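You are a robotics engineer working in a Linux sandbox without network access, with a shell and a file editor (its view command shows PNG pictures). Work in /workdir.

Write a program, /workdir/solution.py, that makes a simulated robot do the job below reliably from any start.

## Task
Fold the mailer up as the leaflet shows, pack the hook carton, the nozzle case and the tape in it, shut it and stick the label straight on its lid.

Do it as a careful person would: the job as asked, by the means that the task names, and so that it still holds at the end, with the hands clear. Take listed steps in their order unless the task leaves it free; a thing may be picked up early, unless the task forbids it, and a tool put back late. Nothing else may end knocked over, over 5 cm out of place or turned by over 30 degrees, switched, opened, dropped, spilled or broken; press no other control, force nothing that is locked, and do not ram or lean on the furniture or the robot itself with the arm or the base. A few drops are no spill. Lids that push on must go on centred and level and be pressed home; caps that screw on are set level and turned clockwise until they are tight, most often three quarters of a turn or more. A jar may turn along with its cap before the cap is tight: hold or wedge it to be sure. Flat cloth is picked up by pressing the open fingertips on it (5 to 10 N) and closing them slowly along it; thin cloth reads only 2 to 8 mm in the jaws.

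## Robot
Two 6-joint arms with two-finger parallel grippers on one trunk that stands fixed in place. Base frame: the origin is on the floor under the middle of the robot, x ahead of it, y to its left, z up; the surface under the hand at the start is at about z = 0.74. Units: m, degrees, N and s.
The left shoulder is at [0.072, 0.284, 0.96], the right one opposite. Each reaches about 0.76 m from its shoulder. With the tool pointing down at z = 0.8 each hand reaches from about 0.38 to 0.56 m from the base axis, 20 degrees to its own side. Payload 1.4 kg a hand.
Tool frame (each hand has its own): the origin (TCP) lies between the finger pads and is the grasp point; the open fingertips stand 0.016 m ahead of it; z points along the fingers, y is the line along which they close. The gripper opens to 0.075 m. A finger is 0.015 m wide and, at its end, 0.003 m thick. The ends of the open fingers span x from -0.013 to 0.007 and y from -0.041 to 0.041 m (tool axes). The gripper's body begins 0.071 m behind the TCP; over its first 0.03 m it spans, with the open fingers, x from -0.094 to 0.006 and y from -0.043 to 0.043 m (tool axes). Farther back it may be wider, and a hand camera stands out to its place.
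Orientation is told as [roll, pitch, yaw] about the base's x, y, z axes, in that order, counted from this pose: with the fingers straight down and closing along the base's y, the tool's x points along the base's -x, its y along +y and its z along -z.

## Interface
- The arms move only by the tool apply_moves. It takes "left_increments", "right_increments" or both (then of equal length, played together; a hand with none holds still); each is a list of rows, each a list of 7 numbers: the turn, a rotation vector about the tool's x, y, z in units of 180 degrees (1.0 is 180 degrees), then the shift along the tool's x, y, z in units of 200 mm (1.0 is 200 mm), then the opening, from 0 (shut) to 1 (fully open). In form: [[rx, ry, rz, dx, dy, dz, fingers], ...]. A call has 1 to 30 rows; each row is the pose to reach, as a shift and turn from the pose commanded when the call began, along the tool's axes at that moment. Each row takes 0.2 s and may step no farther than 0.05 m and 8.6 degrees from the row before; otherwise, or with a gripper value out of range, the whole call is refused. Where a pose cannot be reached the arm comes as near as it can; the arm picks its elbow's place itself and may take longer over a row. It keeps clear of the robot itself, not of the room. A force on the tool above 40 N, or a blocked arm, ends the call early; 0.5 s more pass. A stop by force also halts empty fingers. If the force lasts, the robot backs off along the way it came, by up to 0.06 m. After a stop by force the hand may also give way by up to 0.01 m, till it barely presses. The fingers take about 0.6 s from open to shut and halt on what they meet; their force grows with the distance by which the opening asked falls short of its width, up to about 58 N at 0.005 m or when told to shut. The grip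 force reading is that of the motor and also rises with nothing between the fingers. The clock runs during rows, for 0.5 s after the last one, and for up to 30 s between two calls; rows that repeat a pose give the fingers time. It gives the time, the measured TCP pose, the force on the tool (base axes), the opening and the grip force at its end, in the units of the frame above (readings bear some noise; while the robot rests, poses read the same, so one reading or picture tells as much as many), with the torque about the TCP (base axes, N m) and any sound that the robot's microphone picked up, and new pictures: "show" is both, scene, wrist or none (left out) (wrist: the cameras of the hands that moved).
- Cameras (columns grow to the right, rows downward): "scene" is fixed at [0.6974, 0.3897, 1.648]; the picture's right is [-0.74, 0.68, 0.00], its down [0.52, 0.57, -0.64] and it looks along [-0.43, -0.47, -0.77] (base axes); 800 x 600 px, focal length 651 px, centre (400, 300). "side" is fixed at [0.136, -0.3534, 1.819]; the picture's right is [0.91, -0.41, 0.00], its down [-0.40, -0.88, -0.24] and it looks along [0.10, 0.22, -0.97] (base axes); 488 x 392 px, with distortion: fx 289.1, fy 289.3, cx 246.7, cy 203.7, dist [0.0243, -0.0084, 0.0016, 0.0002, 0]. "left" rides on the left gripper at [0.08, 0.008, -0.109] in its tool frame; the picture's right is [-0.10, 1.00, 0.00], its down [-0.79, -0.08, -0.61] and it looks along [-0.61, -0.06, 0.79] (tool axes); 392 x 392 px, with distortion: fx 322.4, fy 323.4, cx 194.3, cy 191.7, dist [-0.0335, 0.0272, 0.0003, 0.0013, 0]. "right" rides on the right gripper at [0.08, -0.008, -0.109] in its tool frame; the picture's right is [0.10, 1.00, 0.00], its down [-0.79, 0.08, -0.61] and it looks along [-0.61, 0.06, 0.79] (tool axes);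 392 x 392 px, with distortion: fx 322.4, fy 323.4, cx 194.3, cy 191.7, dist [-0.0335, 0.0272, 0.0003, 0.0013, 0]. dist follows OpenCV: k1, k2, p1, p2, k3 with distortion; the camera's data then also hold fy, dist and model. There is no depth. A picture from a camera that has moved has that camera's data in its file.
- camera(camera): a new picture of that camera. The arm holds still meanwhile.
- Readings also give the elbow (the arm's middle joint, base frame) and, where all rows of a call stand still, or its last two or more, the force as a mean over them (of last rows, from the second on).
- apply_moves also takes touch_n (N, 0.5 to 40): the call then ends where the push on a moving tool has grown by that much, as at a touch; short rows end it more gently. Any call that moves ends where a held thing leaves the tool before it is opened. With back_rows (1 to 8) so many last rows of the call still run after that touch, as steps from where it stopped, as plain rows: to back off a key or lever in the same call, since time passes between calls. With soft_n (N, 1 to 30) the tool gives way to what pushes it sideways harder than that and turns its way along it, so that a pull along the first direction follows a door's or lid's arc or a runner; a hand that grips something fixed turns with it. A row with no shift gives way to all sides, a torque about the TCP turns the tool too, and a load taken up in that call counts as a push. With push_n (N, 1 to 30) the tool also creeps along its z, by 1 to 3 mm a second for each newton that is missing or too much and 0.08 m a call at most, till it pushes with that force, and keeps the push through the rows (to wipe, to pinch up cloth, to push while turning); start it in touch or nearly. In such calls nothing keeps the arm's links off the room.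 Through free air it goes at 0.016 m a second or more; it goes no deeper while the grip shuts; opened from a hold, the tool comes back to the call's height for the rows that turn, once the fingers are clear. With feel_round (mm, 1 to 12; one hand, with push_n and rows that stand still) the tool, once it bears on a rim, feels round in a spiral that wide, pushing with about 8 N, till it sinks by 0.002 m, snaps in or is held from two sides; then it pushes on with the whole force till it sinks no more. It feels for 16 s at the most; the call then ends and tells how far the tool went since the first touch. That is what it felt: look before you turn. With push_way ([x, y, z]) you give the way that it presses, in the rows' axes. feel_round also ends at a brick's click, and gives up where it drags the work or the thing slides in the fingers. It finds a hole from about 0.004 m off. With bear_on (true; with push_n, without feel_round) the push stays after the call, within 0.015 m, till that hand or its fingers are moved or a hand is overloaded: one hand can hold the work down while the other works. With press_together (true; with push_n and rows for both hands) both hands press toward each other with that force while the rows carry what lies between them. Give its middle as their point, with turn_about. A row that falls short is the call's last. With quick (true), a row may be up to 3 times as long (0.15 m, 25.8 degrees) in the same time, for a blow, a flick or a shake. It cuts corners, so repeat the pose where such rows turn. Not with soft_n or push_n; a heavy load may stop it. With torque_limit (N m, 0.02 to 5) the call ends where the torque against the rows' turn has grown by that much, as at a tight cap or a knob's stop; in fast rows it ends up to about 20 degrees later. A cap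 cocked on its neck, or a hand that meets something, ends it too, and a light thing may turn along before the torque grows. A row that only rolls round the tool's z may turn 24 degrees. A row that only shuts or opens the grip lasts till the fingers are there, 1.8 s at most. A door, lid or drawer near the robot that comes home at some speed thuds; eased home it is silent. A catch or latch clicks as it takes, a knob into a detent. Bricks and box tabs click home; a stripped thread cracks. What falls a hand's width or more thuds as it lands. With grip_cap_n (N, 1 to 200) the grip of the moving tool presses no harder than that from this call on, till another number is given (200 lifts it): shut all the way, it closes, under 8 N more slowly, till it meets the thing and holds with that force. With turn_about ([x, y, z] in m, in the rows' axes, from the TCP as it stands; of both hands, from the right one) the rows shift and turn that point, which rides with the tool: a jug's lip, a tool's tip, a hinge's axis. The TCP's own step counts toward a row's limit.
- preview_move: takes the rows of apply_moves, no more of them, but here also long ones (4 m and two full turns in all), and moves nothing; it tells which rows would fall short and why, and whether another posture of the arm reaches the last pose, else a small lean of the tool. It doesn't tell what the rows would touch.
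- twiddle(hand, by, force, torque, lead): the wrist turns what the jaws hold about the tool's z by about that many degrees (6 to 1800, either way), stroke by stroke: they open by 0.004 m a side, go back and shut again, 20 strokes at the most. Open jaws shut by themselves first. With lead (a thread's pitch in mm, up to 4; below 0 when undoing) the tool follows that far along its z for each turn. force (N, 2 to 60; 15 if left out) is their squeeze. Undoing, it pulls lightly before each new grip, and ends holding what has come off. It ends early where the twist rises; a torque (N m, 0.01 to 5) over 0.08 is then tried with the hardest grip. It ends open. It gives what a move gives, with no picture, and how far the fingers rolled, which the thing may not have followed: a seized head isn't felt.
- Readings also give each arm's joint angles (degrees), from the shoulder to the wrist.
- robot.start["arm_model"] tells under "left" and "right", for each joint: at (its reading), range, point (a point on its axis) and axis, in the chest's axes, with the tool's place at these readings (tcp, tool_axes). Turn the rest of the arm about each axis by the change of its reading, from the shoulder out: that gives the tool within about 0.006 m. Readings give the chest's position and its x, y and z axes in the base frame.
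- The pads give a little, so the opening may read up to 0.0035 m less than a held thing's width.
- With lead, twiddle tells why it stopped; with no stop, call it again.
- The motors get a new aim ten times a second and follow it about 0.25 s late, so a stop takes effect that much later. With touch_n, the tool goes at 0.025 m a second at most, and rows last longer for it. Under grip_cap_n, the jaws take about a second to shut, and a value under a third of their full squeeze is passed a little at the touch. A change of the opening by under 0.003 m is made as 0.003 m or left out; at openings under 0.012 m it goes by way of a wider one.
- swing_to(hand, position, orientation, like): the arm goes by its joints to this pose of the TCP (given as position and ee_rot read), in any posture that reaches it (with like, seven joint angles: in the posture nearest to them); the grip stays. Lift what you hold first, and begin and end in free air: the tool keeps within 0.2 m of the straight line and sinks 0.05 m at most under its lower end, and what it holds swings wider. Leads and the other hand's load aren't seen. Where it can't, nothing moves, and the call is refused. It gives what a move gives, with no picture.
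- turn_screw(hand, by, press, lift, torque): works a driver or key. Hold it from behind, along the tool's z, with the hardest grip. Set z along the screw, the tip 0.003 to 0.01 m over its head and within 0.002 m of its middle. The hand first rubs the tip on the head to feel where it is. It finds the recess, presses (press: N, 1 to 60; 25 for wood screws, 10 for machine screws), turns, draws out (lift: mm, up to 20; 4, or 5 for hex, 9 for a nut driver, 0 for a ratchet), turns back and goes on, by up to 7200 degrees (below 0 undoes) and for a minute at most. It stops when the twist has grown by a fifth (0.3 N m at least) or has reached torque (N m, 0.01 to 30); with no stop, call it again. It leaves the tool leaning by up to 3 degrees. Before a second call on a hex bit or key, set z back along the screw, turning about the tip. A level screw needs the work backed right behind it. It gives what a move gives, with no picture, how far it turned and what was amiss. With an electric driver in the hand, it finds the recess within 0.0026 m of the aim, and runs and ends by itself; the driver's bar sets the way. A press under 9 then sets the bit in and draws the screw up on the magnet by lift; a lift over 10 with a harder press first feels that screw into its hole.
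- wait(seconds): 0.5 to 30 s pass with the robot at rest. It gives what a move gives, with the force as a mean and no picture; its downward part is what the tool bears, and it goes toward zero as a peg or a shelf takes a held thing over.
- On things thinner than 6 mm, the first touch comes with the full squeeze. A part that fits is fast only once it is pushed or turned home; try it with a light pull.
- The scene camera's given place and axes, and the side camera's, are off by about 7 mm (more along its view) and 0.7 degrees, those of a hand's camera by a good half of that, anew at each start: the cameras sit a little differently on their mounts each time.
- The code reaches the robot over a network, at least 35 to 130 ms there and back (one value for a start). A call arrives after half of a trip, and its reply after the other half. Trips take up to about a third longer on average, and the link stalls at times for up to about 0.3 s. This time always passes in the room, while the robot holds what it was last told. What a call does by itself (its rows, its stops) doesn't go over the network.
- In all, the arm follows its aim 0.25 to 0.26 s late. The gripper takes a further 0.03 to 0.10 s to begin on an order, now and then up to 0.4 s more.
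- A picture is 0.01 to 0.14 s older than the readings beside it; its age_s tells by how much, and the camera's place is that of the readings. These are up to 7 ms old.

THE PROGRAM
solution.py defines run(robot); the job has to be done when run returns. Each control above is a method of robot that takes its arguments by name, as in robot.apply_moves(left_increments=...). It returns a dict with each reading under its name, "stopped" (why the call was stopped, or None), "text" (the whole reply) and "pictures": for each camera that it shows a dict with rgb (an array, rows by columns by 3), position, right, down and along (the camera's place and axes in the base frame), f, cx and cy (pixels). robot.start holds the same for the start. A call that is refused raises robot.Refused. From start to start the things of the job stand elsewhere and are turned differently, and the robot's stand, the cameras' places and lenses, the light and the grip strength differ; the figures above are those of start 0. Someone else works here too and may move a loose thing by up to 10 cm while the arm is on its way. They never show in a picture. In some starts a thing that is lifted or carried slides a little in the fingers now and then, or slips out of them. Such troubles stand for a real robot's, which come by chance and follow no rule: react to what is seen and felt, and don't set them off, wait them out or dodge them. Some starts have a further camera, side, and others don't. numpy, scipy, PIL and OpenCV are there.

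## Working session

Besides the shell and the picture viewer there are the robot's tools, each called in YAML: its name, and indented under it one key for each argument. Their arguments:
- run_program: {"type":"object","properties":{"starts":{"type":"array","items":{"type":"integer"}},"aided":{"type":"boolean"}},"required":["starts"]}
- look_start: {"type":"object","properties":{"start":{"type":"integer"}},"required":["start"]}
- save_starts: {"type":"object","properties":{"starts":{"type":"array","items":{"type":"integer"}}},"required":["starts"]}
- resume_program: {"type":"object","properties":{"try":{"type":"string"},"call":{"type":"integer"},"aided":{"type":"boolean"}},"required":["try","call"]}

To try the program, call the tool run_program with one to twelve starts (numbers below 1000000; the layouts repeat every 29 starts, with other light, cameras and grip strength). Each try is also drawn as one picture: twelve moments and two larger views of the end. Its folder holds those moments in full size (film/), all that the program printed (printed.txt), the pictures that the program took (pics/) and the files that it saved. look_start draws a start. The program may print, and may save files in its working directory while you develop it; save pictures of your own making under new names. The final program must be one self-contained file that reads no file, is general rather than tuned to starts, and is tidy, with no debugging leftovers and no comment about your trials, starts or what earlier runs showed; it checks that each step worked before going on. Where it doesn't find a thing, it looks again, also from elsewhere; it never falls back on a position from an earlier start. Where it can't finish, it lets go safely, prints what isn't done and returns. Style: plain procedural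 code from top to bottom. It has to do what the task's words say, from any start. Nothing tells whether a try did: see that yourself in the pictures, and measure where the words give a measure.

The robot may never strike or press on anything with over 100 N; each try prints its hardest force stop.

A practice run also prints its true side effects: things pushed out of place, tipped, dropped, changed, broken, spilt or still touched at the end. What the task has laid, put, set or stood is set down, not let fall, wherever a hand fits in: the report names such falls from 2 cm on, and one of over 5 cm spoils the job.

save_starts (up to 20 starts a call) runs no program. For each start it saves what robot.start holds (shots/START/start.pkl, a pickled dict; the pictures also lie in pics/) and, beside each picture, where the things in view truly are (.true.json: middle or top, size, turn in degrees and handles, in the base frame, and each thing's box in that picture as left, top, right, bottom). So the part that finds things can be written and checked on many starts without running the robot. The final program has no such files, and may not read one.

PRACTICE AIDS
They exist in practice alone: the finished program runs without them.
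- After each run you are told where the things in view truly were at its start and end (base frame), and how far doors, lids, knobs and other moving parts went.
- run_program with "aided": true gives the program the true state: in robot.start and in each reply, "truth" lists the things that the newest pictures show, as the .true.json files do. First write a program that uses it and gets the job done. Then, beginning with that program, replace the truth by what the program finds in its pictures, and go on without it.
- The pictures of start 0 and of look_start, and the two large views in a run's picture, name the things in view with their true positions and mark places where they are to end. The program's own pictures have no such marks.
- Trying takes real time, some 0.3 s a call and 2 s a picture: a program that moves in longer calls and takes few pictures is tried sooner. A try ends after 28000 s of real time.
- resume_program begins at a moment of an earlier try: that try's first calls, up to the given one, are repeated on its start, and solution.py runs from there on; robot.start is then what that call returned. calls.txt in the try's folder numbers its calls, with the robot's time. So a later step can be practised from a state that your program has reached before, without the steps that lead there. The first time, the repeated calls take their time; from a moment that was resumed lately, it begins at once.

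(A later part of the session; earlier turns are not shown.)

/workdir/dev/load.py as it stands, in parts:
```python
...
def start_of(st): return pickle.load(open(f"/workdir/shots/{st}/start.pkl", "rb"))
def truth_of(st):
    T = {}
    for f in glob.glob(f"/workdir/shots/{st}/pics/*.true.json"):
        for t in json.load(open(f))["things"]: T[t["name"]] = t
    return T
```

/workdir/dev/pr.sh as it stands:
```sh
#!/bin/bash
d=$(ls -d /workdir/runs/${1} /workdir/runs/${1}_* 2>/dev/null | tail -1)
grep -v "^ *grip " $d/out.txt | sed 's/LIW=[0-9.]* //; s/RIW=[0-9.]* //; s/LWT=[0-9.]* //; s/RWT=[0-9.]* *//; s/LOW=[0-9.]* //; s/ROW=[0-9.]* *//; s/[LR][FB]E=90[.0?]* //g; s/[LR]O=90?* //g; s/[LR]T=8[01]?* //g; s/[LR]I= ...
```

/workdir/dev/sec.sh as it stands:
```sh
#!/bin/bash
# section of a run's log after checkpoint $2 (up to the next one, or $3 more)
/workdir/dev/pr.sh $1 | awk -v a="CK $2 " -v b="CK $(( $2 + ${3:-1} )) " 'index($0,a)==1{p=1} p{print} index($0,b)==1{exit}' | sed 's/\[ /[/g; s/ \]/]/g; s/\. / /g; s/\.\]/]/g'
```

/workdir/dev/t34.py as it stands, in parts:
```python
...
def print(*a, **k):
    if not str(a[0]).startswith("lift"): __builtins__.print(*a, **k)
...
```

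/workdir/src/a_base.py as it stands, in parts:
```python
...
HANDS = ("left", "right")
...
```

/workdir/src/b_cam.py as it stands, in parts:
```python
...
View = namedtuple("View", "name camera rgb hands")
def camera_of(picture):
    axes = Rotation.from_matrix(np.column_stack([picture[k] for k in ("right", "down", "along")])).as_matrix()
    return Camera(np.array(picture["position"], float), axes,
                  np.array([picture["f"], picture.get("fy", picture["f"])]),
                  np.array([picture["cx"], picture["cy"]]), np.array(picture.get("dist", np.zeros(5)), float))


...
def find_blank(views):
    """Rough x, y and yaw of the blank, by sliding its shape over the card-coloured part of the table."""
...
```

View /workdir/v/a.png

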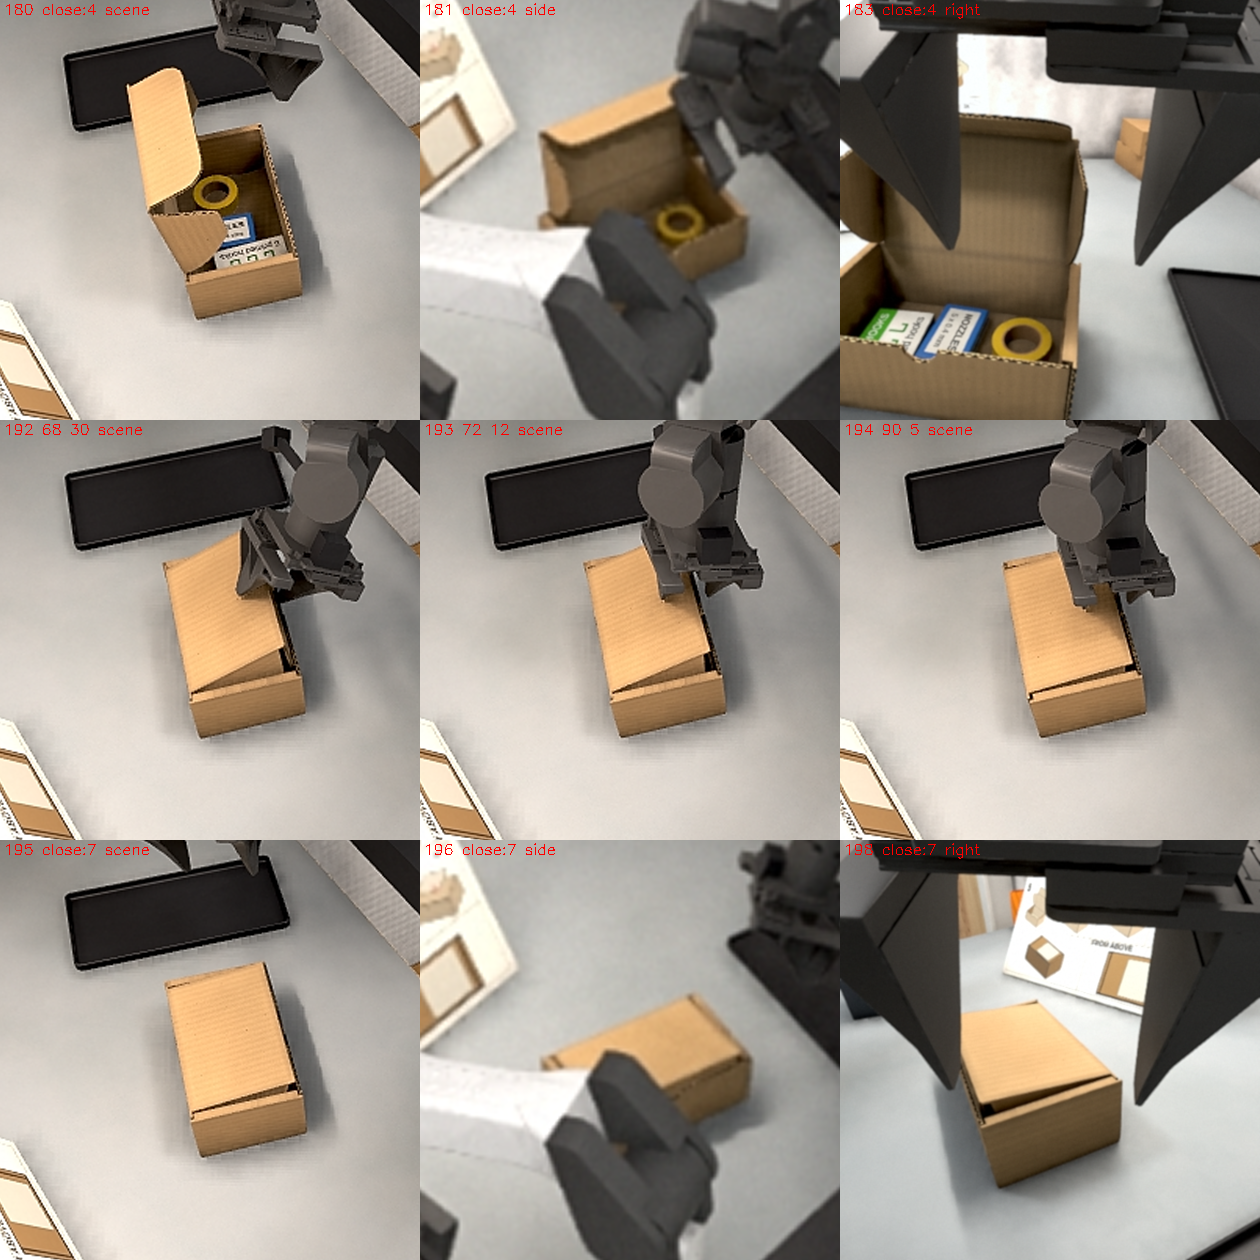

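```bash
cd /workdir && cat > dev/t35.py <<'E'
import pickle,numpy as np,sys,glob
for run in sorted(glob.glob('/workdir/runs/%s_*'%sys.argv[1])):
    try: L=pickle.load(open(run+'/log.pkl','rb'))
    except Exception: continue
    print(run[-11:]); last=None
    for i,e in enumerate(L):
        T={t['name']:t for t in e['truth'] or []}
        if 'mailer' not in T or not all(n in T for n in ('hook carton','nozzle case','tape')): continue
        m=T['mailer']; a=np.radians(m['yaw']+90); R=np.array([[np.cos(a),-np.sin(a)],[np.sin(a),np.cos(a)]])
        q=np.array([[*(np.array(T[n]['centre'][:2])-m['centre'][:2])@R*1000,(T[n]['yaw']-m['yaw'])%180-90] for n in ('hook carton','nozzle case','tape')])
        if np.abs(q[:,:2]).max()>100: continue
        if last is None or np.abs(q-last)[:,:2].max()>2.5:
            print('  ',e['tag'],round(e['t']),np.round(q[:2]).astype(int).tolist(),np.round(q[2,:2]).astype(int).tolist(),'tilt',m['tilt']); last=q
E
python3 dev/t35.py 124; ls runs | sed 's/_.*//' | sort -n | uniq -c | tail -12
```

```text
124_start29
   pack:6 654 [[7, 50, -1], [6, 6, -1]] [7, -52] tilt 0
   crease_lid:5 678 [[7, 50, 0], [4, 6, -1]] [4, -51] tilt 0
124_start31
   pack:6 622 [[-3, 52, 1], [-3, 7, 0]] [-2, -51] tilt 0
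   close:4 794 [[-7, 51, 2], [-6, 6, 1]] [-2, -50] tilt 0
   13 102 804 [[-8, 50, 1], [-8, 3, 2]] [-1, -53] tilt 0
   68 30 814 [[-9, 50, 3], [-7, 2, 3]] [1, -56] tilt 0
   close:7 826 [[-10, 49, 3], [-8, 0, 3]] [2, -59] tilt 0
124_start32
   pack:6 553 [[11, 51, -2], [10, 7, -2]] [7, -51] tilt 0
   close:4 709 [[8, 51, -1], [9, 7, -1]] [7, -50] tilt 0
124_start34
   pack:6 667 [[6, 50, -2], [11, 6, -2]] [6, -51] tilt 0
   27 118 849 [[5, 50, -2], [9, 6, -3]] [3, -51] tilt 2
   68 30 855 [[5, 52, -1], [11, 6, -2]] [6, -50] tilt 0
124_start35
   pack:6 660 [[-4, 51, 0], [15, 4, -6]] [10, -52] tilt 0
   close:4 816 [[-14, 50, 3], [7, 3, -3]] [9, -53] tilt 0
124_start36
   pack:6 588 [[8, 52, -2], [2, 8, -2]] [0, -50] tilt 0
   fold_wing:7 663 [[9, 52, -3], [0, 8, -3]] [-3, -49] tilt 0
124_start38
124_start40
124_start42
124_start43
      1 113
      3 114
      4 115
      1 116
      1 117
      4 118
      6 119
      6 120
      1 121
      1 122
      1 123
     10 124
```

```bash
cd /workdir && dev/sec.sh 124_start31 4 3 | tail -50; dev/sec.sh 124_start34 5 2 | tail -32
```

```text
CK 4 call 441 t 626.1 wall 1588
crease_lid:1 c446 t629 (393 -21 -2) moved 0 0 -0 err [0.4 -1.6 -0.5] tilt 0.2 sh 0.96 
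lean l tip [-20.8 92.5 39.8] lag [39.8 -24.1 30.6] rot [-5.6 -10 2] F [1.8 -2.2 22.2] op 8.8 
crease_lid:5 c459 t645 (451 -37 -0) moved 1 -2 -0 err [0.6 -0.3 -0.1] tilt 0.5 sh 0.92 
peak BW=88.0 FW=89.4 LFE=89.5 L=-35.4 RLW=-17.8 TF=127.9
 l tip [-21.4 94.7 39.8] lag [40.5 -23.6 30.6] rot [-5.5 -10.4 2.1] F [0.8 -1.1 20] op 8.8 
 r tip [104.4 -48.8 146] lag [-3.2 1.2 16.4] rot [0.8 -4.9 1] F [-0.8 -0.1 13.9] op 2.0 
crease_lid:8 c473 t672 (450 -37 0) moved -1 -0 0 err [-0.2 -0.7 0.1] tilt 0.7 sh 0.97 lid=2/2 flap=102/103
lean l tip [-20.1 93.2 42.8] lag [30.3 -16.4 23.8] rot [-4.1 -7.7 1.6] F [2.4 -1.4 13.9] op 8.8 
fold_wing:3 c482 t681 (404 5 0) moved -1 0 0 err [-0.2 -0.6 -0.5] tilt 0.6 sh 0.97 
fold_wing:7 c494 t702 (402 5 -1) moved -2 -1 -1 err [0.2 -0.7 -0.5] tilt 0.6 sh 0.91 flap=101/75 RW=50/49
squeezed FW=89.5 LFE=89.8 RLW=158.4 
 r tip [49 -60.9 104] lag [-1.6 -2.9 -11.5] rot [-1.1 1.1 -0.4] F [2 -1.8 1.3] op 11.2 
fold_wing:10 c505 t720 (403 5 -0) moved 1 1 1 err [0.3 -0.7 -0.3] tilt 0.4 sh 0.90 flap=99/74 RW=88/86
lean r tip [-26.6 -85.8 37.5] lag [37.2 8 23.8] rot [1.7 -9.1 -0.4] F [-0.1 0.6 16.5] op 8.5 
fold_wing:3 c522 t741 (401 -145 1) moved -4 5 1 err [-0.9 -1.9 -0.2] tilt 0.3 sh 0.95 flap=98/74
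fold_wing:7 c534 t762 (402 -145 1) moved 0 0 0 err [-0.7 -1.5 -0.2] tilt 0.5 sh 0.95 flap=98/74 LW=51/50
squeezed FW=89.2 LLW=157.9 RFE=89.5 RLW=86.0 
 l tip [51.5 61.3 110.4] lag [2.1 3.3 -5] rot [0.8 0.9 0.5] F [-1 2.3 0.7] op 11.2 
fold_wing:10 c545 t779 (403 -147 0) moved 1 -1 -1 err [-0.5 -1.2 -0.3] tilt 0.5 sh 0.94 flap=97/74 LW=87/86
CK 5 call 545 t 778.8 wall 2125
close:4 c558 t794 (423 -86 -18) moved 5 -5 -1 err [0.4 -1 -0.2] tilt 0.6 sh 0.95 flap=101/74
9 90 BW=90.4 FW=89.4 LLW=86.0 L=3.8 RFE=89.5 RLW=85.6 TF=80.8
 r tip [19.9 -1.7 154.9] lag [-1.5 -1.7 -7.7] rot [-1.2 1.3 0.4] F [-0.3 -0.2 1.7] op 53.0 
13 102 BW=90.5 FW=89.4 LLW=85.9 L=4.9 RFE=89.5 RLW=85.6 TF=94.0
 r tip [13.7 -1.4 143] lag [-2.5 -1.4 -5.7] rot [-0.5 1 0.4] F [-1.7 -2.4 0.9] op 49.3 
8 115 BW=90.5 FW=89.4 LLW=85.9 L=7.7 RFE=89.5 RLW=85.5 TF=94.9
 r tip [14.1 -2.3 142.1] lag [-9.7 -2.3 -4.7] rot [-0.5 3 0.2] F [-3.5 -3.3 2.7] op 41.5 
14 118 BW=90.7 FW=89.4 LLW=85.9 L=18.1 RFE=89.5 RLW=85.5 TF=94.0
 r tip [11.9 -0.9 141.1] lag [-3.9 -0.9 -6.3] rot [-0.6 1.9 0.4] F [1.5 2 3.5] op 41.1 
27 118 BW=91.2 FW=89.4 LLW=86.3 L=28.3 RFE=89.5 RLW=85.8 TF=94.8
 r tip [-3.5 -0.5 132.9] lag [-1.8 -0.5 -4.2] rot [-0.7 1.3 0.3] F [2.2 1.8 2] op 41.5 
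40 118 BW=91.2 FW=89.4 LLW=87.9 L=38.9 RFE=89.5 RLW=87.9 TF=94.3
 r tip [-16.3 -0.3 120.9] lag [-0.5 -0.3 -0.8] rot [-0.6 0.8 0.2] F [0.6 0.5 2.9] op 41.5 
52 118 BW=91.2 FW=89.4 LLW=88.3 L=51.0 RFE=89.5 RLW=88.3 TF=90.3
 r tip [-25.1 0.7 104.2] lag [-1.7 0.7 0.7] rot [-0.3 0.4 0.1] F [0.4 0.6 3.8] op 38.8 
63 118 BW=91.2 FW=89.4 LLW=88.5 L=60.1 RFE=89.5 RLW=88.5 TF=79.2
 r tip [-29.6 -1.2 87.9] lag [-2.6 -1.2 -1] rot [-0.7 0.7 -0.1] F [-0.4 -1.4 3.7] op 38.4 
68 30 BW=91.2 FW=89.4 LLW=88.5 L=61.7 RFE=89.5 RLW=88.5 TF=74.3
 r tip [-43.4 -1.3 83.8] lag [-0.2 -1.3 -2] rot [-0.6 0.4 0.1] F [-0.9 -2.2 0] op 44.5 
72 12 BW=91.2 FW=89.4 LLW=88.6 L=64.5 RFE=89.5 RLW=88.6 TF=74.3
 r tip [-50.2 -1.6 83.3] lag [-2.2 -1.6 -3.6] rot [-0.4 1.1 -0] F [-2.1 -3.5 1.4] op 44.5 
90 5 BW=90.8 FW=89.4 LLW=88.8 L=75.2 RFE=89.5 RLW=88.8 TF=74.1
 r tip [-55.8 -4.4 63.1] lag [-2.9 -4.4 3.6] rot [-1.5 0.4 -0.2] F [-6.7 -4.8 23.7] op 44.2 
wide search, share 0.21
close:7 c595 t832 (451 6 -27) moved -2 96 -8 err [0.7 -1.5 -0.4] tilt 0.4 sh 0.91 front=104/89 lid=44/44 flap=101/74
FAILED the lid does not stay shut
CK 5 call 597 t 820.2 wall 2137
close:4 c610 t834 (422 -21 -16) moved 2 -0 1 err [-0.4 -0.8 -0.1] tilt 0.8 sh 0.98 
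0 90 BW=90.4 FW=89.7 LLW=81.9 L=-4.3 RLW=85.6 TF=94.9
 r tip [38.5 -0.5 172.9] lag [1.1 -0.5 2.2] rot [0.7 -0.6 0.2] F [-0.4 -1.2 1.5] op 49.6 
3 102 BW=90.4 FW=89.7 LLW=81.9 RLW=85.6 TF=104.8
 r tip [30.8 0 160.7] lag [1.1 0 3] rot [0.7 -0.5 0.3] F [4.2 3.2 2.7] op 46.6 
8 115 BW=90.7 FW=89.7 LLW=81.9 L=5.9 RLW=85.6 TF=116.2
 r tip [24.1 0.6 149.4] lag [0.2 0.6 2.6] rot [0.7 -0.2 0.2] F [2.5 1.5 2.5] op 40.7 
14 118 BW=90.8 FW=89.7 LLW=81.9 L=12.6 RLW=85.6 TF=123.6
 r tip [14.9 -0 147] lag [-0.9 -0 -0.4] rot [0.1 0.6 0] F [1.3 2.9 1.1] op 41.1 
27 118 BW=91.1 FW=89.7 LLW=81.9 L=20.8 RLW=85.6 TF=128.2
 r tip [1.7 0.1 141.4] lag [3.4 0.1 4.3] rot [0.4 -0.9 -0.5] F [3.1 3.4 1.8] op 41.1 
40 118 BW=91.2 FW=89.7 LLW=87.5 L=35.4 RLW=87.6 TF=124.8
 r tip [-13.4 -0.3 125.7] lag [2.4 -0.3 3.9] rot [-0 -0.7 -0.6] F [-0.3 -1.4 2.1] op 41.1 
52 118 BW=91.2 FW=89.7 LLW=88.1 L=46.2 RLW=88.1 TF=121.4
 r tip [-21.1 0.3 109.3] lag [2.3 0.3 5.8] rot [0.6 -1.1 -0.1] F [-0.6 0.5 4] op 41.1 
63 118 BW=91.2 FW=89.7 LLW=88.4 L=57.6 RLW=88.4 TF=121.7
 r tip [-24.2 0.1 94.5] lag [2.7 0.1 5.6] rot [0.2 -1.1 -0.1] F [-0.9 -2.3 3.6] op 37.7 
68 30 BW=91.2 FW=89.7 LLW=88.5 L=61.6 RLW=88.5 TF=106.5
 r tip [-35.8 2.1 92] lag [7.5 2.1 6.2] rot [0.5 -2.6 -0.2] F [0.1 0 0.4] op 44.8 
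72 12 BW=91.2 FW=89.7 LLW=88.6 L=67.6 RLW=88.6 TF=105.0
 r tip [-41.8 1.9 91.1] lag [6.1 1.9 4.2] rot [0.6 -2 0.2] F [-0.9 -2.3 2] op 44.8 
90 5 BW=91.2 FW=89.2 LLW=89.1 L=90.2 RLW=89.1 TF=89.5
 r tip [-47 1.5 64.8] lag [5.9 1.5 5.2] rot [0.7 -1.5 0.1] F [0.3 0.7 3.4] op 44.8 
close:7 c642 t866 (420 -21 -16) moved -1 -1 -0 err [-1.2 -0.6 -0.3] tilt 0.6 sh 0.94 lid=84/90 flap=76/89 LW=80/89
FAILED the lid does not stay shut
```

```bash
cd /workdir && for s in 40 43; do dev/sec.sh 124_start$s 2 1 | cut -c1-150; done; for s in 29 31 32 34 35 36; do dev/sec.sh 124_start$s 2 1 | grep -E "lock_sides:[25]|pinch_ears|squeezed r|lean l"| cut -c1-150; echo; done
```

```text
CK 2 call 265 t 353.4 wall 933
lock_sides:2 c271 t357 (394 13 0) moved -2 1 1 err [-0.5 -1.1 0.5] tilt 0.0 sh 0.96 front=88/90 LT=16/7
pinch_ears:18 c281 t368 (393 12 1) moved -1 -0 0 err [-0.9 -1.6 0.1] tilt 0.3 sh 0.97 back=76 LBE=86/76 LT=15/7
pinch_ears:29 c289 t374 (394 12 0) moved 1 -1 -1 err [-1.3 -1.2 0.6] tilt 0.6 sh 0.97 back=85 LFE=91/91 LBE=90/91 LT=15/7
lean l tip [7 92 7.9] lag [27.5 -11 18.8] rot [-1.9 -6.6 0.7] F [-2.8 0.2 20.7] op 2.2 
lock_sides:5 c299 t384 (394 12 0) moved 0 0 -0 err [-1 -0.6 0.5] tilt 0.4 sh 0.96 front=91/92 LT=14/7 RO=36 RT=11/10
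astride r tip [-8.9 -75.3 59.3] lag [1.1 1.7 1.3] rot [0.4 -0.3 -0.3] F [0.6 1.9 3.2] op 69.6 
squeezed r tip [-4.3 -88.8 26] lag [3.7 1.2 2] rot [0.1 -0.7 -0.5] F [-1.9 -2.3 0] op 8.4 
squeezed r tip [-1.1 -90.1 23.1] lag [-1.1 -0.1 5.1] rot [-0.5 0.2 0.7] F [-7.5 -0.8 17.8] op 8.5 
squeezed r tip [-6.7 -87.9 24.2] lag [5.3 2.1 4.2] rot [0.3 -1.1 -0.2] F [4.2 1.1 3.1] op 8.5 
squeezed r tip [-3.6 -91.6 22.1] lag [-3.6 -1.6 6.1] rot [-0.4 0.1 1.1] F [-11.9 -2.6 24.2] op 8.5 
FAILED the right side wall does not lock
CK 2 call 267 t 360.5 wall 943
lock_sides:2 c273 t365 (398 27 -0) moved -0 1 0 err [-0.1 -0.6 0] tilt 0.4 sh 0.98 front=89/90 LT=8/4
pinch_ears:18 c283 t375 (396 28 1) moved -1 1 1 err [-0.2 -0.5 -0.2] tilt 0.6 sh 0.97 back=77 LFE=79/86 LBE=78/77
pinch_ears:29 c291 t382 (398 27 0) moved 1 -1 -1 err [-0.1 -0.5 0.3] tilt 0.4 sh 0.97 back=85 LFE=92/91 LBE=92/91 RO=39/35
lean l tip [5.9 90.9 7.5] lag [32.1 -16.4 20.1] rot [-3.7 -7.9 0.8] F [1.4 -1.6 14.5] op 2.1 
lock_sides:5 c301 t391 (398 27 -0) moved 0 0 -0 err [0.3 -0.2 0.3] tilt 0.2 sh 0.98 front=92/91 RO=34
astride r tip [-9 -74.8 59.9] lag [1 2.2 1.9] rot [0.3 -0.6 -0.3] F [1.6 2 1.8] op 67.2 
squeezed r tip [-5.4 -88.3 24.8] lag [2.6 1.7 0.8] rot [0.4 -0.6 -0] F [1.6 2.1 -0.9] op 8.4 
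squeezed r tip [-2.9 -89.8 22.3] lag [-2.9 0.2 4.3] rot [-0.4 0.3 0.4] F [-5.1 0.8 12.7] op 8.4 
squeezed r tip [-3.9 -87.6 24.3] lag [8.1 2.4 4.3] rot [0.4 -1.9 0.4] F [5.6 1.8 4.7] op 8.8 
squeezed r tip [-3.4 -90.6 22.9] lag [-3.4 -0.6 6.9] rot [-0.8 -0 1] F [-12 -2.7 23.2] op 8.8 
FAILED the right side wall does not lock
lock_sides:2 c340 t440 (395 -127 0) moved -0 1 0 err [-0.8 -0.1 -0.1] tilt 0.1 sh 0.98 front=89/90 LFE=80/85 LT=9/5
pinch_ears:18 c350 t450 (395 -126 1) moved -1 1 1 err [-1.2 0 0.1] tilt 0.5 sh 0.98 back=77 LFE=80/85 LBE=80/78 LT=10/5 RO=42/38
pinch_ears:29 c358 t457 (395 -126 0) moved 0 -0 -1 err [-1.4 0.3 0.4] tilt 0.4 sh 0.98 back=86 LFE=91/91 LBE=89/91 RO=41/36
lean l tip [4.8 90.2 10.5] lag [25.1 -21.9 21.9] rot [-4.6 -6.3 1.1] F [-3.8 1.7 17] op 2.0 
lock_sides:5 c368 t466 (396 -126 0) moved 1 0 0 err [-0.5 0.5 0.4] tilt 0.3 sh 0.97 front=91/90
squeezed r tip [-5.6 -89.1 24.7] lag [2.4 0.9 0.7] rot [0.2 -0.8 -0.4] F [2.7 1.6 -0.7] op 8.5 

lock_sides:2 c296 t410 (389 -151 -1) moved -0 0 0 err [-0.6 -1.4 -0.2] tilt 0.2 sh 0.97 front=91/90 LFE=81/86 LT=8/4
pinch_ears:18 c306 t422 (388 -150 -1) moved -1 1 0 err [-0.4 -1.3 -0.2] tilt 0.4 sh 0.91 back=77/76 LFE=80/86 LBE=81/78
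pinch_ears:29 c314 t429 (389 -150 -1) moved 1 0 -0 err [-0.5 -0.9 -0.4] tilt 0.4 sh 0.96 back=89 LFE=91/91 LBE=89/91 LO=37/36
lean l tip [5.7 92.9 6.5] lag [24.6 -17.4 21.1] rot [-3.9 -6.2 0.9] F [-4.1 1.7 17.5] op 2.0 
lock_sides:5 c324 t439 (389 -150 -1) moved 0 0 -0 err [-0.2 -0.4 0.1] tilt 0.3 sh 0.96 front=91/91 RO=36
squeezed r tip [-5 -89.9 26.1] lag [3 0.1 2.1] rot [0.3 -0.5 -0.2] F [2.3 0.9 5.2] op 8.5 

lock_sides:2 c284 t364 (401 -70 1) moved -2 1 1 err [-1.2 -1.3 -0.2] tilt 0.5 sh 0.99 front=89/89 LFE=80/84
pinch_ears:18 c294 t374 (400 -70 1) moved -0 0 -0 err [-0.7 -1.1 -0.6] tilt 0.6 sh 0.98 back=77/77 LFE=80/84 LBE=78/78
pinch_ears:29 c302 t380 (400 -70 1) moved -0 -0 -0 err [-1.3 -0.6 -0.3] tilt 0.5 sh 0.97 back=88 LFE=91/90 LBE=91/90 LO=36/36
lean l tip [6.1 91.8 6.7] lag [25.8 -16.8 20.1] rot [-3.4 -6.4 0.9] F [-0.5 0 17.1] op 2.2 
lock_sides:5 c312 t389 (401 -69 1) moved 0 0 0 err [-1.1 -0.4 -0.1] tilt 0.1 sh 0.96 front=91/90 RO=35 RT=13/13
squeezed r tip [-5.6 -84.8 26.2] lag [2.4 5.2 2.2] rot [1.6 -0.3 -0.3] F [1 -2.4 2.8] op 17.7 
squeezed r tip [0.1 -90.2 24.2] lag [0.1 -0.2 6.2] rot [-0.6 -0.1 0.9] F [-12.7 -3.2 27.3] op 8.5 

lock_sides:2 c349 t466 (395 -16 0) moved -1 -1 1 err [-1.4 -1.7 -0.6] tilt 0.3 sh 0.97 front=89/90 LFE=81/85
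pinch_ears:18 c359 t478 (394 -16 0) moved -1 0 0 err [-2.1 -1.4 -0.4] tilt 1.1 sh 0.97 back=77 LBE=77/77
pinch_ears:29 c367 t486 (395 -16 -1) moved 1 -0 -1 err [-2.3 -0.9 -0.2] tilt 1.1 sh 0.97 back=88/88 LFE=91/91 LBE=92/91
lean l tip [6.1 91.4 6.7] lag [29.6 -15.9 19.5] rot [-3.1 -7.1 1.2] F [-5.6 1.9 19] op 2.2 
lock_sides:5 c377 t495 (395 -16 -1) moved 0 -0 -0 err [-1.9 -0.8 -0.3] tilt 1.0 sh 0.97 front=92/91 RO=32
squeezed r tip [-5.9 -88.7 25.5] lag [2.1 1.3 1.5] rot [0.5 -0.4 -0.1] F [3.2 1.3 1.4] op 8.5 

lock_sides:2 c359 t466 (391 -62 1) moved 0 0 -0 err [-1.5 -1.1 -0.7] tilt 0.2 sh 0.96 front=89/89 LFE=80/84 LT=20/12 LI=1/9
pinch_ears:18 c369 t476 (391 -61 1) moved 0 1 0 err [-1.3 -0.7 -0.3] tilt 0.1 sh 0.91 back=76/76 LBE=83/84 LO=34/37 LT=25/12 LI=2/9
pinch_ears:29 c377 t482 (390 -61 1) moved -0 -0 -0 err [-1.5 -1 -0.3] tilt 0.4 sh 0.97 back=87 LFE=91/92 LBE=91/92 LO=30/31 LT=20/12 LI=1/9
lean l tip [1.1 89.5 3.5] lag [26.1 -19.9 18.7] rot [-4.3 -6.7 1.1] F [0.1 -2.1 20.4] op 2.2 
lock_sides:5 c387 t491 (390 -62 1) moved 0 -0 -0 err [-1.6 -1 -0.5] tilt 0.3 sh 0.94 front=88/90 LT=20/11 LI=1/9 RO=36
squeezed r tip [-5 -89.1 24.9] lag [3 0.9 0.9] rot [-0.1 -0.7 -0.3] F [-3.1 -2.3 2.7] op 8.7 

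lock_sides:2 c308 t394 (392 -55 0) moved -2 0 1 err [-0.7 -2 -0.4] tilt 0.1 sh 0.99 front=89/90 LFE=79/84 LT=8/6
pinch_ears:18 c318 t406 (391 -54 1) moved -1 1 1 err [-0.7 -0.8 0.1] tilt 0.6 sh 0.98 back=76 LFE=79/84 LBE=80/77
pinch_ears:29 c326 t412 (392 -53 0) moved 1 0 -1 err [-0.9 0.2 -0.2] tilt 0.2 sh 0.98 back=88 LFE=92/90 LBE=91/90
lean l tip [5.5 93 3.8] lag [28 -19 19.4] rot [-3.7 -6.8 0.6] F [-3.8 -0.1 21.2] op 2.1 
lock_sides:5 c336 t421 (392 -53 0) moved 0 -0 -0 err [-0.6 0.1 -0.1] tilt 0.4 sh 0.98 front=91/90 RO=35
squeezed r tip [-5.4 -84.3 25.8] lag [2.6 5.7 1.8] rot [1.6 -0.4 -0.2] F [0.1 -2.6 4.7] op 17.7 
squeezed r tip [-1.4 -89.8 24.1] lag [-1.4 0.2 6.1] rot [-0.5 0.1 0.3] F [-11.7 -3.1 26.8] op 8.6 
```

```bash
cd /workdir && dev/sec.sh 124_start42 0 1 | cut -c1-170; for s in 29 31 32 34 35 36 40 43; do dev/sec.sh 124_start$s 0 1 | grep -E "^ear|STOP|lift:"| cut -c1-150; echo; done
```

```text
CK 0 call 129 t 150.5 wall 231
take_ear:4 c134 t158 (346 -115 -2) moved -1 -2 -0 err [-0.9 -1.6 -0] tilt 0.5 sh 0.97 
take_ear:7 c147 t169 (345 -115 -2) moved -0 1 -0 err [-1 -0.9 -0.1] tilt 0.5 sh 0.94 
lift: floor -0.6 held 13.1
ear r tip [92 -105.8 19.1] lag [0 0.5 1.3] rot [0.1 0 0.2] F [-1.6 -0 1.3] op 2.0 
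raise_back_wall:7 c171 t203 (355 -97 -16) moved 4 5 -1 err [-0.7 -0.8 0.2] tilt 0.3 sh 0.99 back=24/24 RBE=26/26
ear r tip [80.9 -104.6 33.9] lag [-1.8 3 3.4] rot [0.8 0.7 -0.7] F [2.6 0.4 1.3] op 2.0 
ROOM right [50, 54, 43, 21, 9, 3, 2]
ROOM right [2, 3, 9, 21, 28]
raise_back_wall:21 c185 t231 (422 -93 11) moved -7 8 3 err [-0.5 -0.6 0] tilt 0.0 sh 0.97 back=75/76 RBE=6/5 RW=-13/-14
take_ear:4 c190 t235 (422 -94 11) moved -0 -0 -0 err [-0.7 -0.9 0] tilt 0.2 sh 0.97 
take_ear:7 c200 t243 (422 -94 11) moved 0 0 0 err [-1.2 -0.8 -0] tilt 0.4 sh 0.98 
lift: floor 0.0 held 12.7
STOP stopped in row 2 (right hand): the force on the tool passed its limit 
SHORT stopped in row 2 (right hand): the force on the tool passed its limit at 40 N (the readings are from after the stop); the commanded po
ear r tip [-90.4 -109.2 17.1] lag [1.6 -2.9 -0.7] rot [-0.8 -0.1 -0.7] F [-0.9 -1.8 -1.8] op 0.0 
take_ear:7 c218 t264 (422 -91 11) moved 1 2 -1 err [-1.1 -1 0.1] tilt 0.3 sh 0.95 RFE=0/35
lift: floor -0.5 held 2.0
lift: floor -0.6 held 2.3
lift: floor -0.4 held 2.8
lift: floor -0.6 held 3.0
FAILED a panel does not come off the table
lift: floor -0.3 held 13.1
ear r tip [92 -105.7 18] lag [0 0.5 0.3] rot [0.1 0 0] F [-0.5 -0.6 0.7] op 2.0 
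ear r tip [81.4 -105.3 32.7] lag [-1.3 2.3 2.2] rot [0.7 0.6 -0.6] F [-1.4 -0.7 0.7] op 2.0 
lift: floor -0.6 held 14.9
ear r tip [-91.3 -107.1 16.9] lag [0.7 -0.8 -0.9] rot [-0.2 -0.1 -0.3] F [-1.2 -1.4 2.1] op 2.0 

lift: floor -0.2 held 13.7
ear r tip [90.9 -105.5 17.5] lag [-1.1 0.8 -0.3] rot [0.4 -0.1 0.2] F [1.5 0 0.2] op 2.0 
ear r tip [81.3 -104.5 34.1] lag [-1.4 3.1 3.7] rot [0.6 0.6 -0.3] F [0.2 -0.3 1.3] op 2.0 
lift: floor -0.5 held 13.2
ear r tip [-92 -108.2 17.6] lag [-0 -1.9 -0.2] rot [-0.6 0.2 -0.3] F [0.4 -1.4 -1] op 2.0 

lift: floor -1.4 held 13.7
ear r tip [91.7 -106 19.5] lag [-0.3 0.3 1.8] rot [0.3 -0.1 -0] F [0.6 -0.6 0.1] op 2.1 
ear r tip [81.8 -105.7 34.3] lag [-0.9 1.9 3.8] rot [0.8 0.5 -0.5] F [2.5 0.1 1.6] op 2.1 
lift: floor -1.5 held 13.3
ear r tip [-92.4 -107.4 17.9] lag [-0.4 -1.2 0.1] rot [-0.1 -0.2 -0.4] F [-0.4 -1.2 1.5] op 2.1 

lift: floor -2.0 held 14.5
ear r tip [91 -106.4 18.4] lag [-1 -0.1 0.6] rot [0 0.1 0.3] F [-2.9 -0.8 2] op 2.2 
ear r tip [82.2 -107 32.8] lag [-0.5 0.6 2.3] rot [0.5 0.4 -0.5] F [-0.3 1.4 0.7] op 2.2 
lift: floor -1.7 held 13.1
ear r tip [-91.8 -107.4 17.3] lag [0.2 -1.1 -0.4] rot [-0.2 -0 -0.5] F [-1.2 -2.6 1.5] op 2.2 

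lift: floor -1.2 held 2.1
lift: floor -1.6 held 15.4
ear r tip [92.3 -105 18.4] lag [0.3 1.3 0.6] rot [0.4 -0 0.2] F [-1.5 0.2 1.1] op 2.2 
ear r tip [82.1 -105 33.2] lag [-0.6 2.6 2.8] rot [0.8 0.4 -0.3] F [-2.5 -1.4 1.5] op 2.2 
lift: floor -2.0 held 14.6
ear r tip [-90.4 -107.4 17.6] lag [1.6 -1.2 -0.2] rot [-0.1 -0.1 -0.5] F [-0.6 -1.3 -0.7] op 2.2 

lift: floor -0.5 held 12.2
ear r tip [93 -104.4 17.7] lag [1 1.9 -0.1] rot [0.3 0 0.1] F [-0.6 -0.6 0.4] op 2.1 
ear r tip [80.9 -103.3 33.6] lag [-1.8 4.3 3.1] rot [0.9 0.7 -0.5] F [2.2 0.3 2.1] op 2.1 
lift: floor -0.8 held 13.9
ear r tip [-91 -106.6 17.1] lag [1 -0.3 -0.6] rot [-0 -0.3 -0.1] F [-2.1 -0.7 -0.2] op 2.1 

lift: floor -1.3 held 12.9
ear r tip [90.8 -105.9 17] lag [-1.2 0.4 -0.7] rot [0 0 -0] F [-0.2 0.1 0.4] op 2.2 
ear r tip [83.2 -104.7 33.4] lag [0.5 3 2.9] rot [0.9 0.4 -0.1] F [1.2 0.4 1.7] op 2.2 
lift: floor -0.3 held 13.5
ear r tip [-90.1 -106.4 19.6] lag [1.9 -0.2 1.9] rot [0.3 -0.2 -0.3] F [-0.3 -2.3 0.3] op 2.2 

lift: floor 0.0 held 14.3
ear r tip [91.8 -105.7 20.3] lag [-0.2 0.5 2.5] rot [0.6 -0.2 0.2] F [-0.7 -1.3 2.6] op 2.1 
ear r tip [82.1 -105.2 35] lag [-0.6 2.4 4.5] rot [1.1 0.8 -0.2] F [2 0.8 0.9] op 2.1 
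lift: floor -0.1 held 14.7
ear r tip [-91.4 -107.3 17.3] lag [0.6 -1 -0.4] rot [-0.3 -0.1 -0.4] F [0.2 -2.3 0.2] op 2.1 
```

```bash
cd /workdir && cat dev/t34.py; cat dev/load.py; dev/pr.sh 124_start38 | head -30; cat dev/lay.py | head -40
```

```text
exec(open("/workdir/dev/dry2.py").read().split('if __name__')[0])
def feel_table(hand, stop): trace(hand, [stop]); return 0
def free_y(*a): return S.pose[1]
def print(*a, **k):
    if not str(a[0]).startswith("lift"): __builtins__.print(*a, **k)
def grid(name, job, xs, ys, yaw=0, **folds):
    print(name)
    for x in xs:
        line = []
        for y in ys:
            reset((x, y, yaw), **folds); job()
            r = min((room(h, p, R), h[0] + tag) for h, p, R, _, tag, _ in REC); l = min(leeway(h, p, R) for h, p, R, _, tag, _ in REC)
            line.append("%3.0f%s %-20s" % (r[0], "!" if l < min(0, 4 * (r[0] - 3) - 0.1) else " ", r[1][:20]))
        print("  %.3f" % x, "".join(line))
S.mount = {h: Camera(np.array([0.08, 0.008 * SIGN[h], -0.109]), None, None, None, None) for h in HANDS}
ys = (-0.13, -0.07, -0.01, 0.05)
if __name__ == "__main__":
    for x in (0.35, 0.38, 0.41):
        print(x, [[len(viewing_poses(h, np.array([x, y, 4]))) for h in HANDS] for y in ys])
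    grid("take back ear", lambda: take_ear("back", 0), (0.35, 0.37, 0.39, 0.41), ys, 4)
    grid("take front ear", lambda: take_ear("front", 45), (0.43, 0.45, 0.47), ys, 10, back=77)
    grid("prep right", lambda: (take_front_wall("left"), prepare_side("right")), (0.39, 0.41, 0.43), ys, back=75, front=82)
    grid("prep left", lambda: (take_front_wall("right"), prepare_side("left")), (0.39, 0.41, 0.43), ys, back=75, front=82)
    def lock():
        pinch_ears("left"); locate("right"); S.folds["right outer"] = S.folds["left outer"] = 33; roll_side("right"); hold_side("right"); locate("left"); roll_side("left")
    grid("lock", lock, (0.39, 0.41, 0.43), ys, back=75, front=90)
import glob
exec("".join(open(f).read() for f in sorted(glob.glob("/workdir/src/*.py"))))
import pickle, json, sys, time
np.set_printoptions(precision=1, suppress=True, linewidth=200)
def start_of(st): return pickle.load(open(f"/workdir/shots/{st}/start.pkl", "rb"))
def truth_of(st):
    T = {}
    for f in glob.glob(f"/workdir/shots/{st}/pics/*.true.json"):
        for t in json.load(open(f))["things"]: T[t["name"]] = t
    return T
blank 1.28 [460. -55. 6.]
search hook carton 0.11
search hook carton 0.89
search nozzle case 0.79
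search tape 0.88
search label 0.86
SOUND heard: thud
dragged l tip [ -76. 115.7 -104. ] lag [-1.5 0.8 -0.7] rot [ 0.1 0.2 -0.1] F [-1.3 1.2 1.1] op 0.0 
dragged r tip [ -74.1 -114.5 -101.7] lag [-0.6 -0.5 0.8] rot [ 0.2 0.1 -0. ] F [-0.4 -0.6 1.9] op 0.0 
blank 0.52 [-215. 165. 60.]
ROOM left [18, 20, 12, -29]
STOP out of reach
SHORT out of reach ["left hand out of reach, approached as far as the arm can: row 13 (row 13: the arm would meet the robot's body; short by
ROOM left [-29]
STOP out of reach
SHORT out of reach ["left hand out of reach, approached as far as the arm can: row 10 (row 10: the arm would meet the robot's body; short by
STOP out of reach
SHORT out of reach ["left hand out of reach, approached as far as the arm can: row 7 (row 7: the arm would meet the robot's body; short by 0
STOP out of reach
SHORT out of reach ["left hand out of reach, approached as far as the arm can: row 1 (row 1: the arm would meet the robot's body; short by 0
STOP out of reach
SHORT out of reach ["left hand out of reach, approached as far as the arm can: row 1 (row 1: the arm would meet the robot's body; short by 0
STOP out of reach
SHORT out of reach ["left hand out of reach, approached as far as the arm can: row 1 (row 1: the arm would meet the robot's body; short by 0
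FAILED too many stops
exec(open("/workdir/dev/load.py").read())
for st in range(29):
    T = truth_of(st); m = T["mailer"]; pose = [*m["centre"][:2], m["yaw"] + 90]; o, A = frame_of(pose)
    loc = lambda n: np.round((A.T @ (np.array(T[n]["centre"]) - o))[:2] * 1000).astype(int) if n in T else None
    print(st, "x %.2f y %+.2f yaw %+.0f" % tuple(pose), "label", loc("label"), "%+.0f" % (T["label"]["yaw"] + 90 - pose[2]) if "label" in T else "", "items", loc("hook carton"), loc("nozzle case"), loc("tape"), list(start_of(st)["pictures"]))
```

```bash
cd /workdir && cat > dev/t36.py <<'E'
exec(open("/workdir/dev/load.py").read())
out=[]
for st in range(29):
    s=start_of(st); m=truth_of(st)["mailer"]
    views=[View(n,camera_of(p),p["rgb"],None) for n,p in s["pictures"].items() if n not in HANDS]
    sc,p=find_blank(views)
    out.append("%d n%d %.2f x%.0f e%.0f"%(st,len(views),sc,m["centre"][0]*1000,(p[0]-m["centre"][0])*1000))
print(" | ".join(out))
E
python3 dev/t36.py; grep -h "^blank" runs/12[04]_*/out.txt runs/11[89]_*/out.txt | awk '{print $2}' | sort -n | head -8 | tr '\n' ' '; python3 dev/t34.py; cat dev/dry2.py | head -60
```

```text
0 n2 2.45 x306 e-6 | 1 n2 2.09 x438 e-3 | 2 n2 2.37 x318 e-18 | 3 n2 2.88 x383 e2 | 4 n2 2.25 x266 e-1 | 5 n2 2.55 x355 e5 | 6 n2 2.13 x318 e-13 | 7 n2 1.94 x407 e-2 | 8 n2 2.82 x373 e-8 | 9 n2 2.57 x456 e9 | 10 n2 2.94 x430 e-5 | 11 n2 2.47 x293 e-8 | 12 n2 2.46 x263 e-3 | 13 n2 2.79 x357 e3 | 14 n2 2.39 x421 e4 | 15 n2 2.27 x354 e11 | 16 n2 2.28 x472 e23 | 17 n2 2.92 x383 e-3 | 18 n2 2.75 x365 e5 | 19 n2 2.63 x329 e16 | 20 n2 2.51 x327 e3 | 21 n2 2.40 x261 e4 | 22 n2 2.50 x434 e-4 | 23 n2 2.72 x306 e-1 | 24 n2 1.97 x354 e-9 | 25 n2 2.73 x300 e-5 | 26 n2 2.84 x412 e8 | 27 n2 2.11 x309 e1 | 28 n2 1.96 x330 e0
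0.52 1.28 1.56 1.57 1.59 1.60 1.61 1.61 0.35 [[7, 6], [7, 6], [7, 6], [7, 7]]
0.38 [[7, 7], [6, 7], [7, 7], [6, 7]]
0.41 [[7, 7], [7, 6], [7, 6], [7, 6]]
take back ear
  0.350  15  ltake_ear:16         15  ltake_ear:16         15  ltake_ear:16         15  ltake_ear:16        
  0.370  13  rtake_ear:10         15  ltake_ear:16         15  ltake_ear:16         15  ltake_ear:16        
  0.390   7  rtake_ear:10         15  ltake_ear:16         15  ltake_ear:16         15  ltake_ear:16        
  0.410 -11  rtake_ear:10         12  rtake_ear:10         15  ltake_ear:16          6  rlift_edge:13       
take front ear
  0.430  15  ltake_ear:16         15  ltake_ear:16         14  rtake_ear:11         14  rtake_ear:11        
  0.450  15  ltake_ear:16         15  ltake_ear:16         15  ltake_ear:16         15  ltake_ear:16        
  0.470  15  ltake_ear:16         15  ltake_ear:16         15  ltake_ear:16         15  ltake_ear:16        
prep right
  0.390   6  rfold_ear:14         17  rprepare_side:2      17  rprepare_side:2      17  rprepare_side:2     
  0.410  -1  rfold_ear:14         15  rfold_ear:14         17  rprepare_side:2      17  rprepare_side:2     
  0.430 -13  rfold_ear:14          9  rfold_ear:14         17  rprepare_side:2      17  rprepare_side:2     
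prep left
  0.390  17  lprepare_side:2      17  lprepare_side:2      17  lprepare_side:2      17  lprepare_side:2     
  0.410  17  lprepare_side:2      17  lprepare_side:2      17  lprepare_side:2      17  lprepare_side:2     
  0.430  17  lprepare_side:2      17  lprepare_side:2      17  lprepare_side:2      14  lfold_ear:14        
lock
  0.390  16  rlock:1              17  rlock:1              17  rlock:1              17  rlock:1             
  0.410  16  rlock:1              17  rlock:1              17  rlock:1              17  rlock:1             
  0.430  16  rlock:1              17  rlock:1              17  rlock:1              17  rlock:1             
exec(open("/workdir/dev/load.py").read())
S.errors = {h: np.zeros(17) for h in HANDS}
REC = []
def rep(*a): pass
peek = lab = judge = show_items = pause = bear_down = insist = lean_on = rep
def locate(*hands, worked=(), viewpoint="side"):
    S.folds.update(worked)
    if hands: travel({hand: at(hand, *VIEWPOINTS[viewpoint]) for hand in hands})
def lag(hand): return np.array([0, 7.0, 7.4])
def where(hand): return S.command[hand]
aim = where
def read_pose(hand, p, R): return p, R
def true_pose(hand, p, R, e=None): return p, R
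def pinches_card(h): return True
def holds(g): return True
def send(rows, **kw):
    f = sys._getframe(1)
    while f.f_code.co_name in ("move", "go", "trace", "travel", "locate", "park"): f = f.f_back
    S.heard.append("click")
    for h, way in rows.items():
        for p, R, op in way: REC.append((h, p, R, op, "%s:%d" % (f.f_code.co_name, f.f_lineno - f.f_code.co_firstlineno), S.pose.copy()))
        S.command[h] = way[-1][:2]; S.opening[h] = way[-1][2]
def reset(pose, **folds):
    REC.clear(); S.pose = np.array(pose, float); S.folds = {k: 0.0 for k in HINGES}; S.folds.update(folds); S.opening = {h: 0.0 for h in HANDS}; S.locked = set()
    S.command = {h: park_pose(h)[:2] for h in HANDS}; S.last = {"text": "click", "left_opening": 0.002, "right_opening": 0.002}; S.heard = []
def worst():
    r = min((room(h, p, R), h[0] + " " + tag) for h, p, R, _, tag, _ in REC); l = min((leeway(h, p, R), h[0] + " " + tag) for h, p, R, _, tag, _ in REC)
    return "room %3.0f %-18s" % r + ("leeway %3.0f %-18s" % l if l[0] < 0 and l[0] < 4 * (r[0] - 3) - 0.1 else " " * 29)
def table(name, job, poses, **folds):
    for pose in poses:
        reset(pose, **folds); job(); print(name, np.array(pose) * [1000, 1000, 1], worst())
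if __name__ == "__main__":
    for x in (0.405, 0.42):
        table("rwing", lambda: fold_wing("right"), [(x, y, 0) for y in (-0.03, 0, 0.02, 0.05)], back=90, front=90, lid=-9, **{"right wing": -15})
        table("lwing", lambda: fold_wing("left"), [(x, y, 0) for y in (-0.12, -0.06, -0.03, 0, 0.02, 0.05)], back=90, front=90, lid=-9)
    for name, lean, ends in (("hook carton", 32, False), ("hook carton", 48, False), ("nozzle case", 32, True), ("tape", 32, False), ("tape", 48, False)):
        table(name, lambda: (put_in(name, Grasp(0, 0, lean, ends, 48, 0)), locate("right", viewpoint="above"), park("right")), [(0.39, y, 0) for y in (-0.01, 0.04)], back=90, front=90)
```

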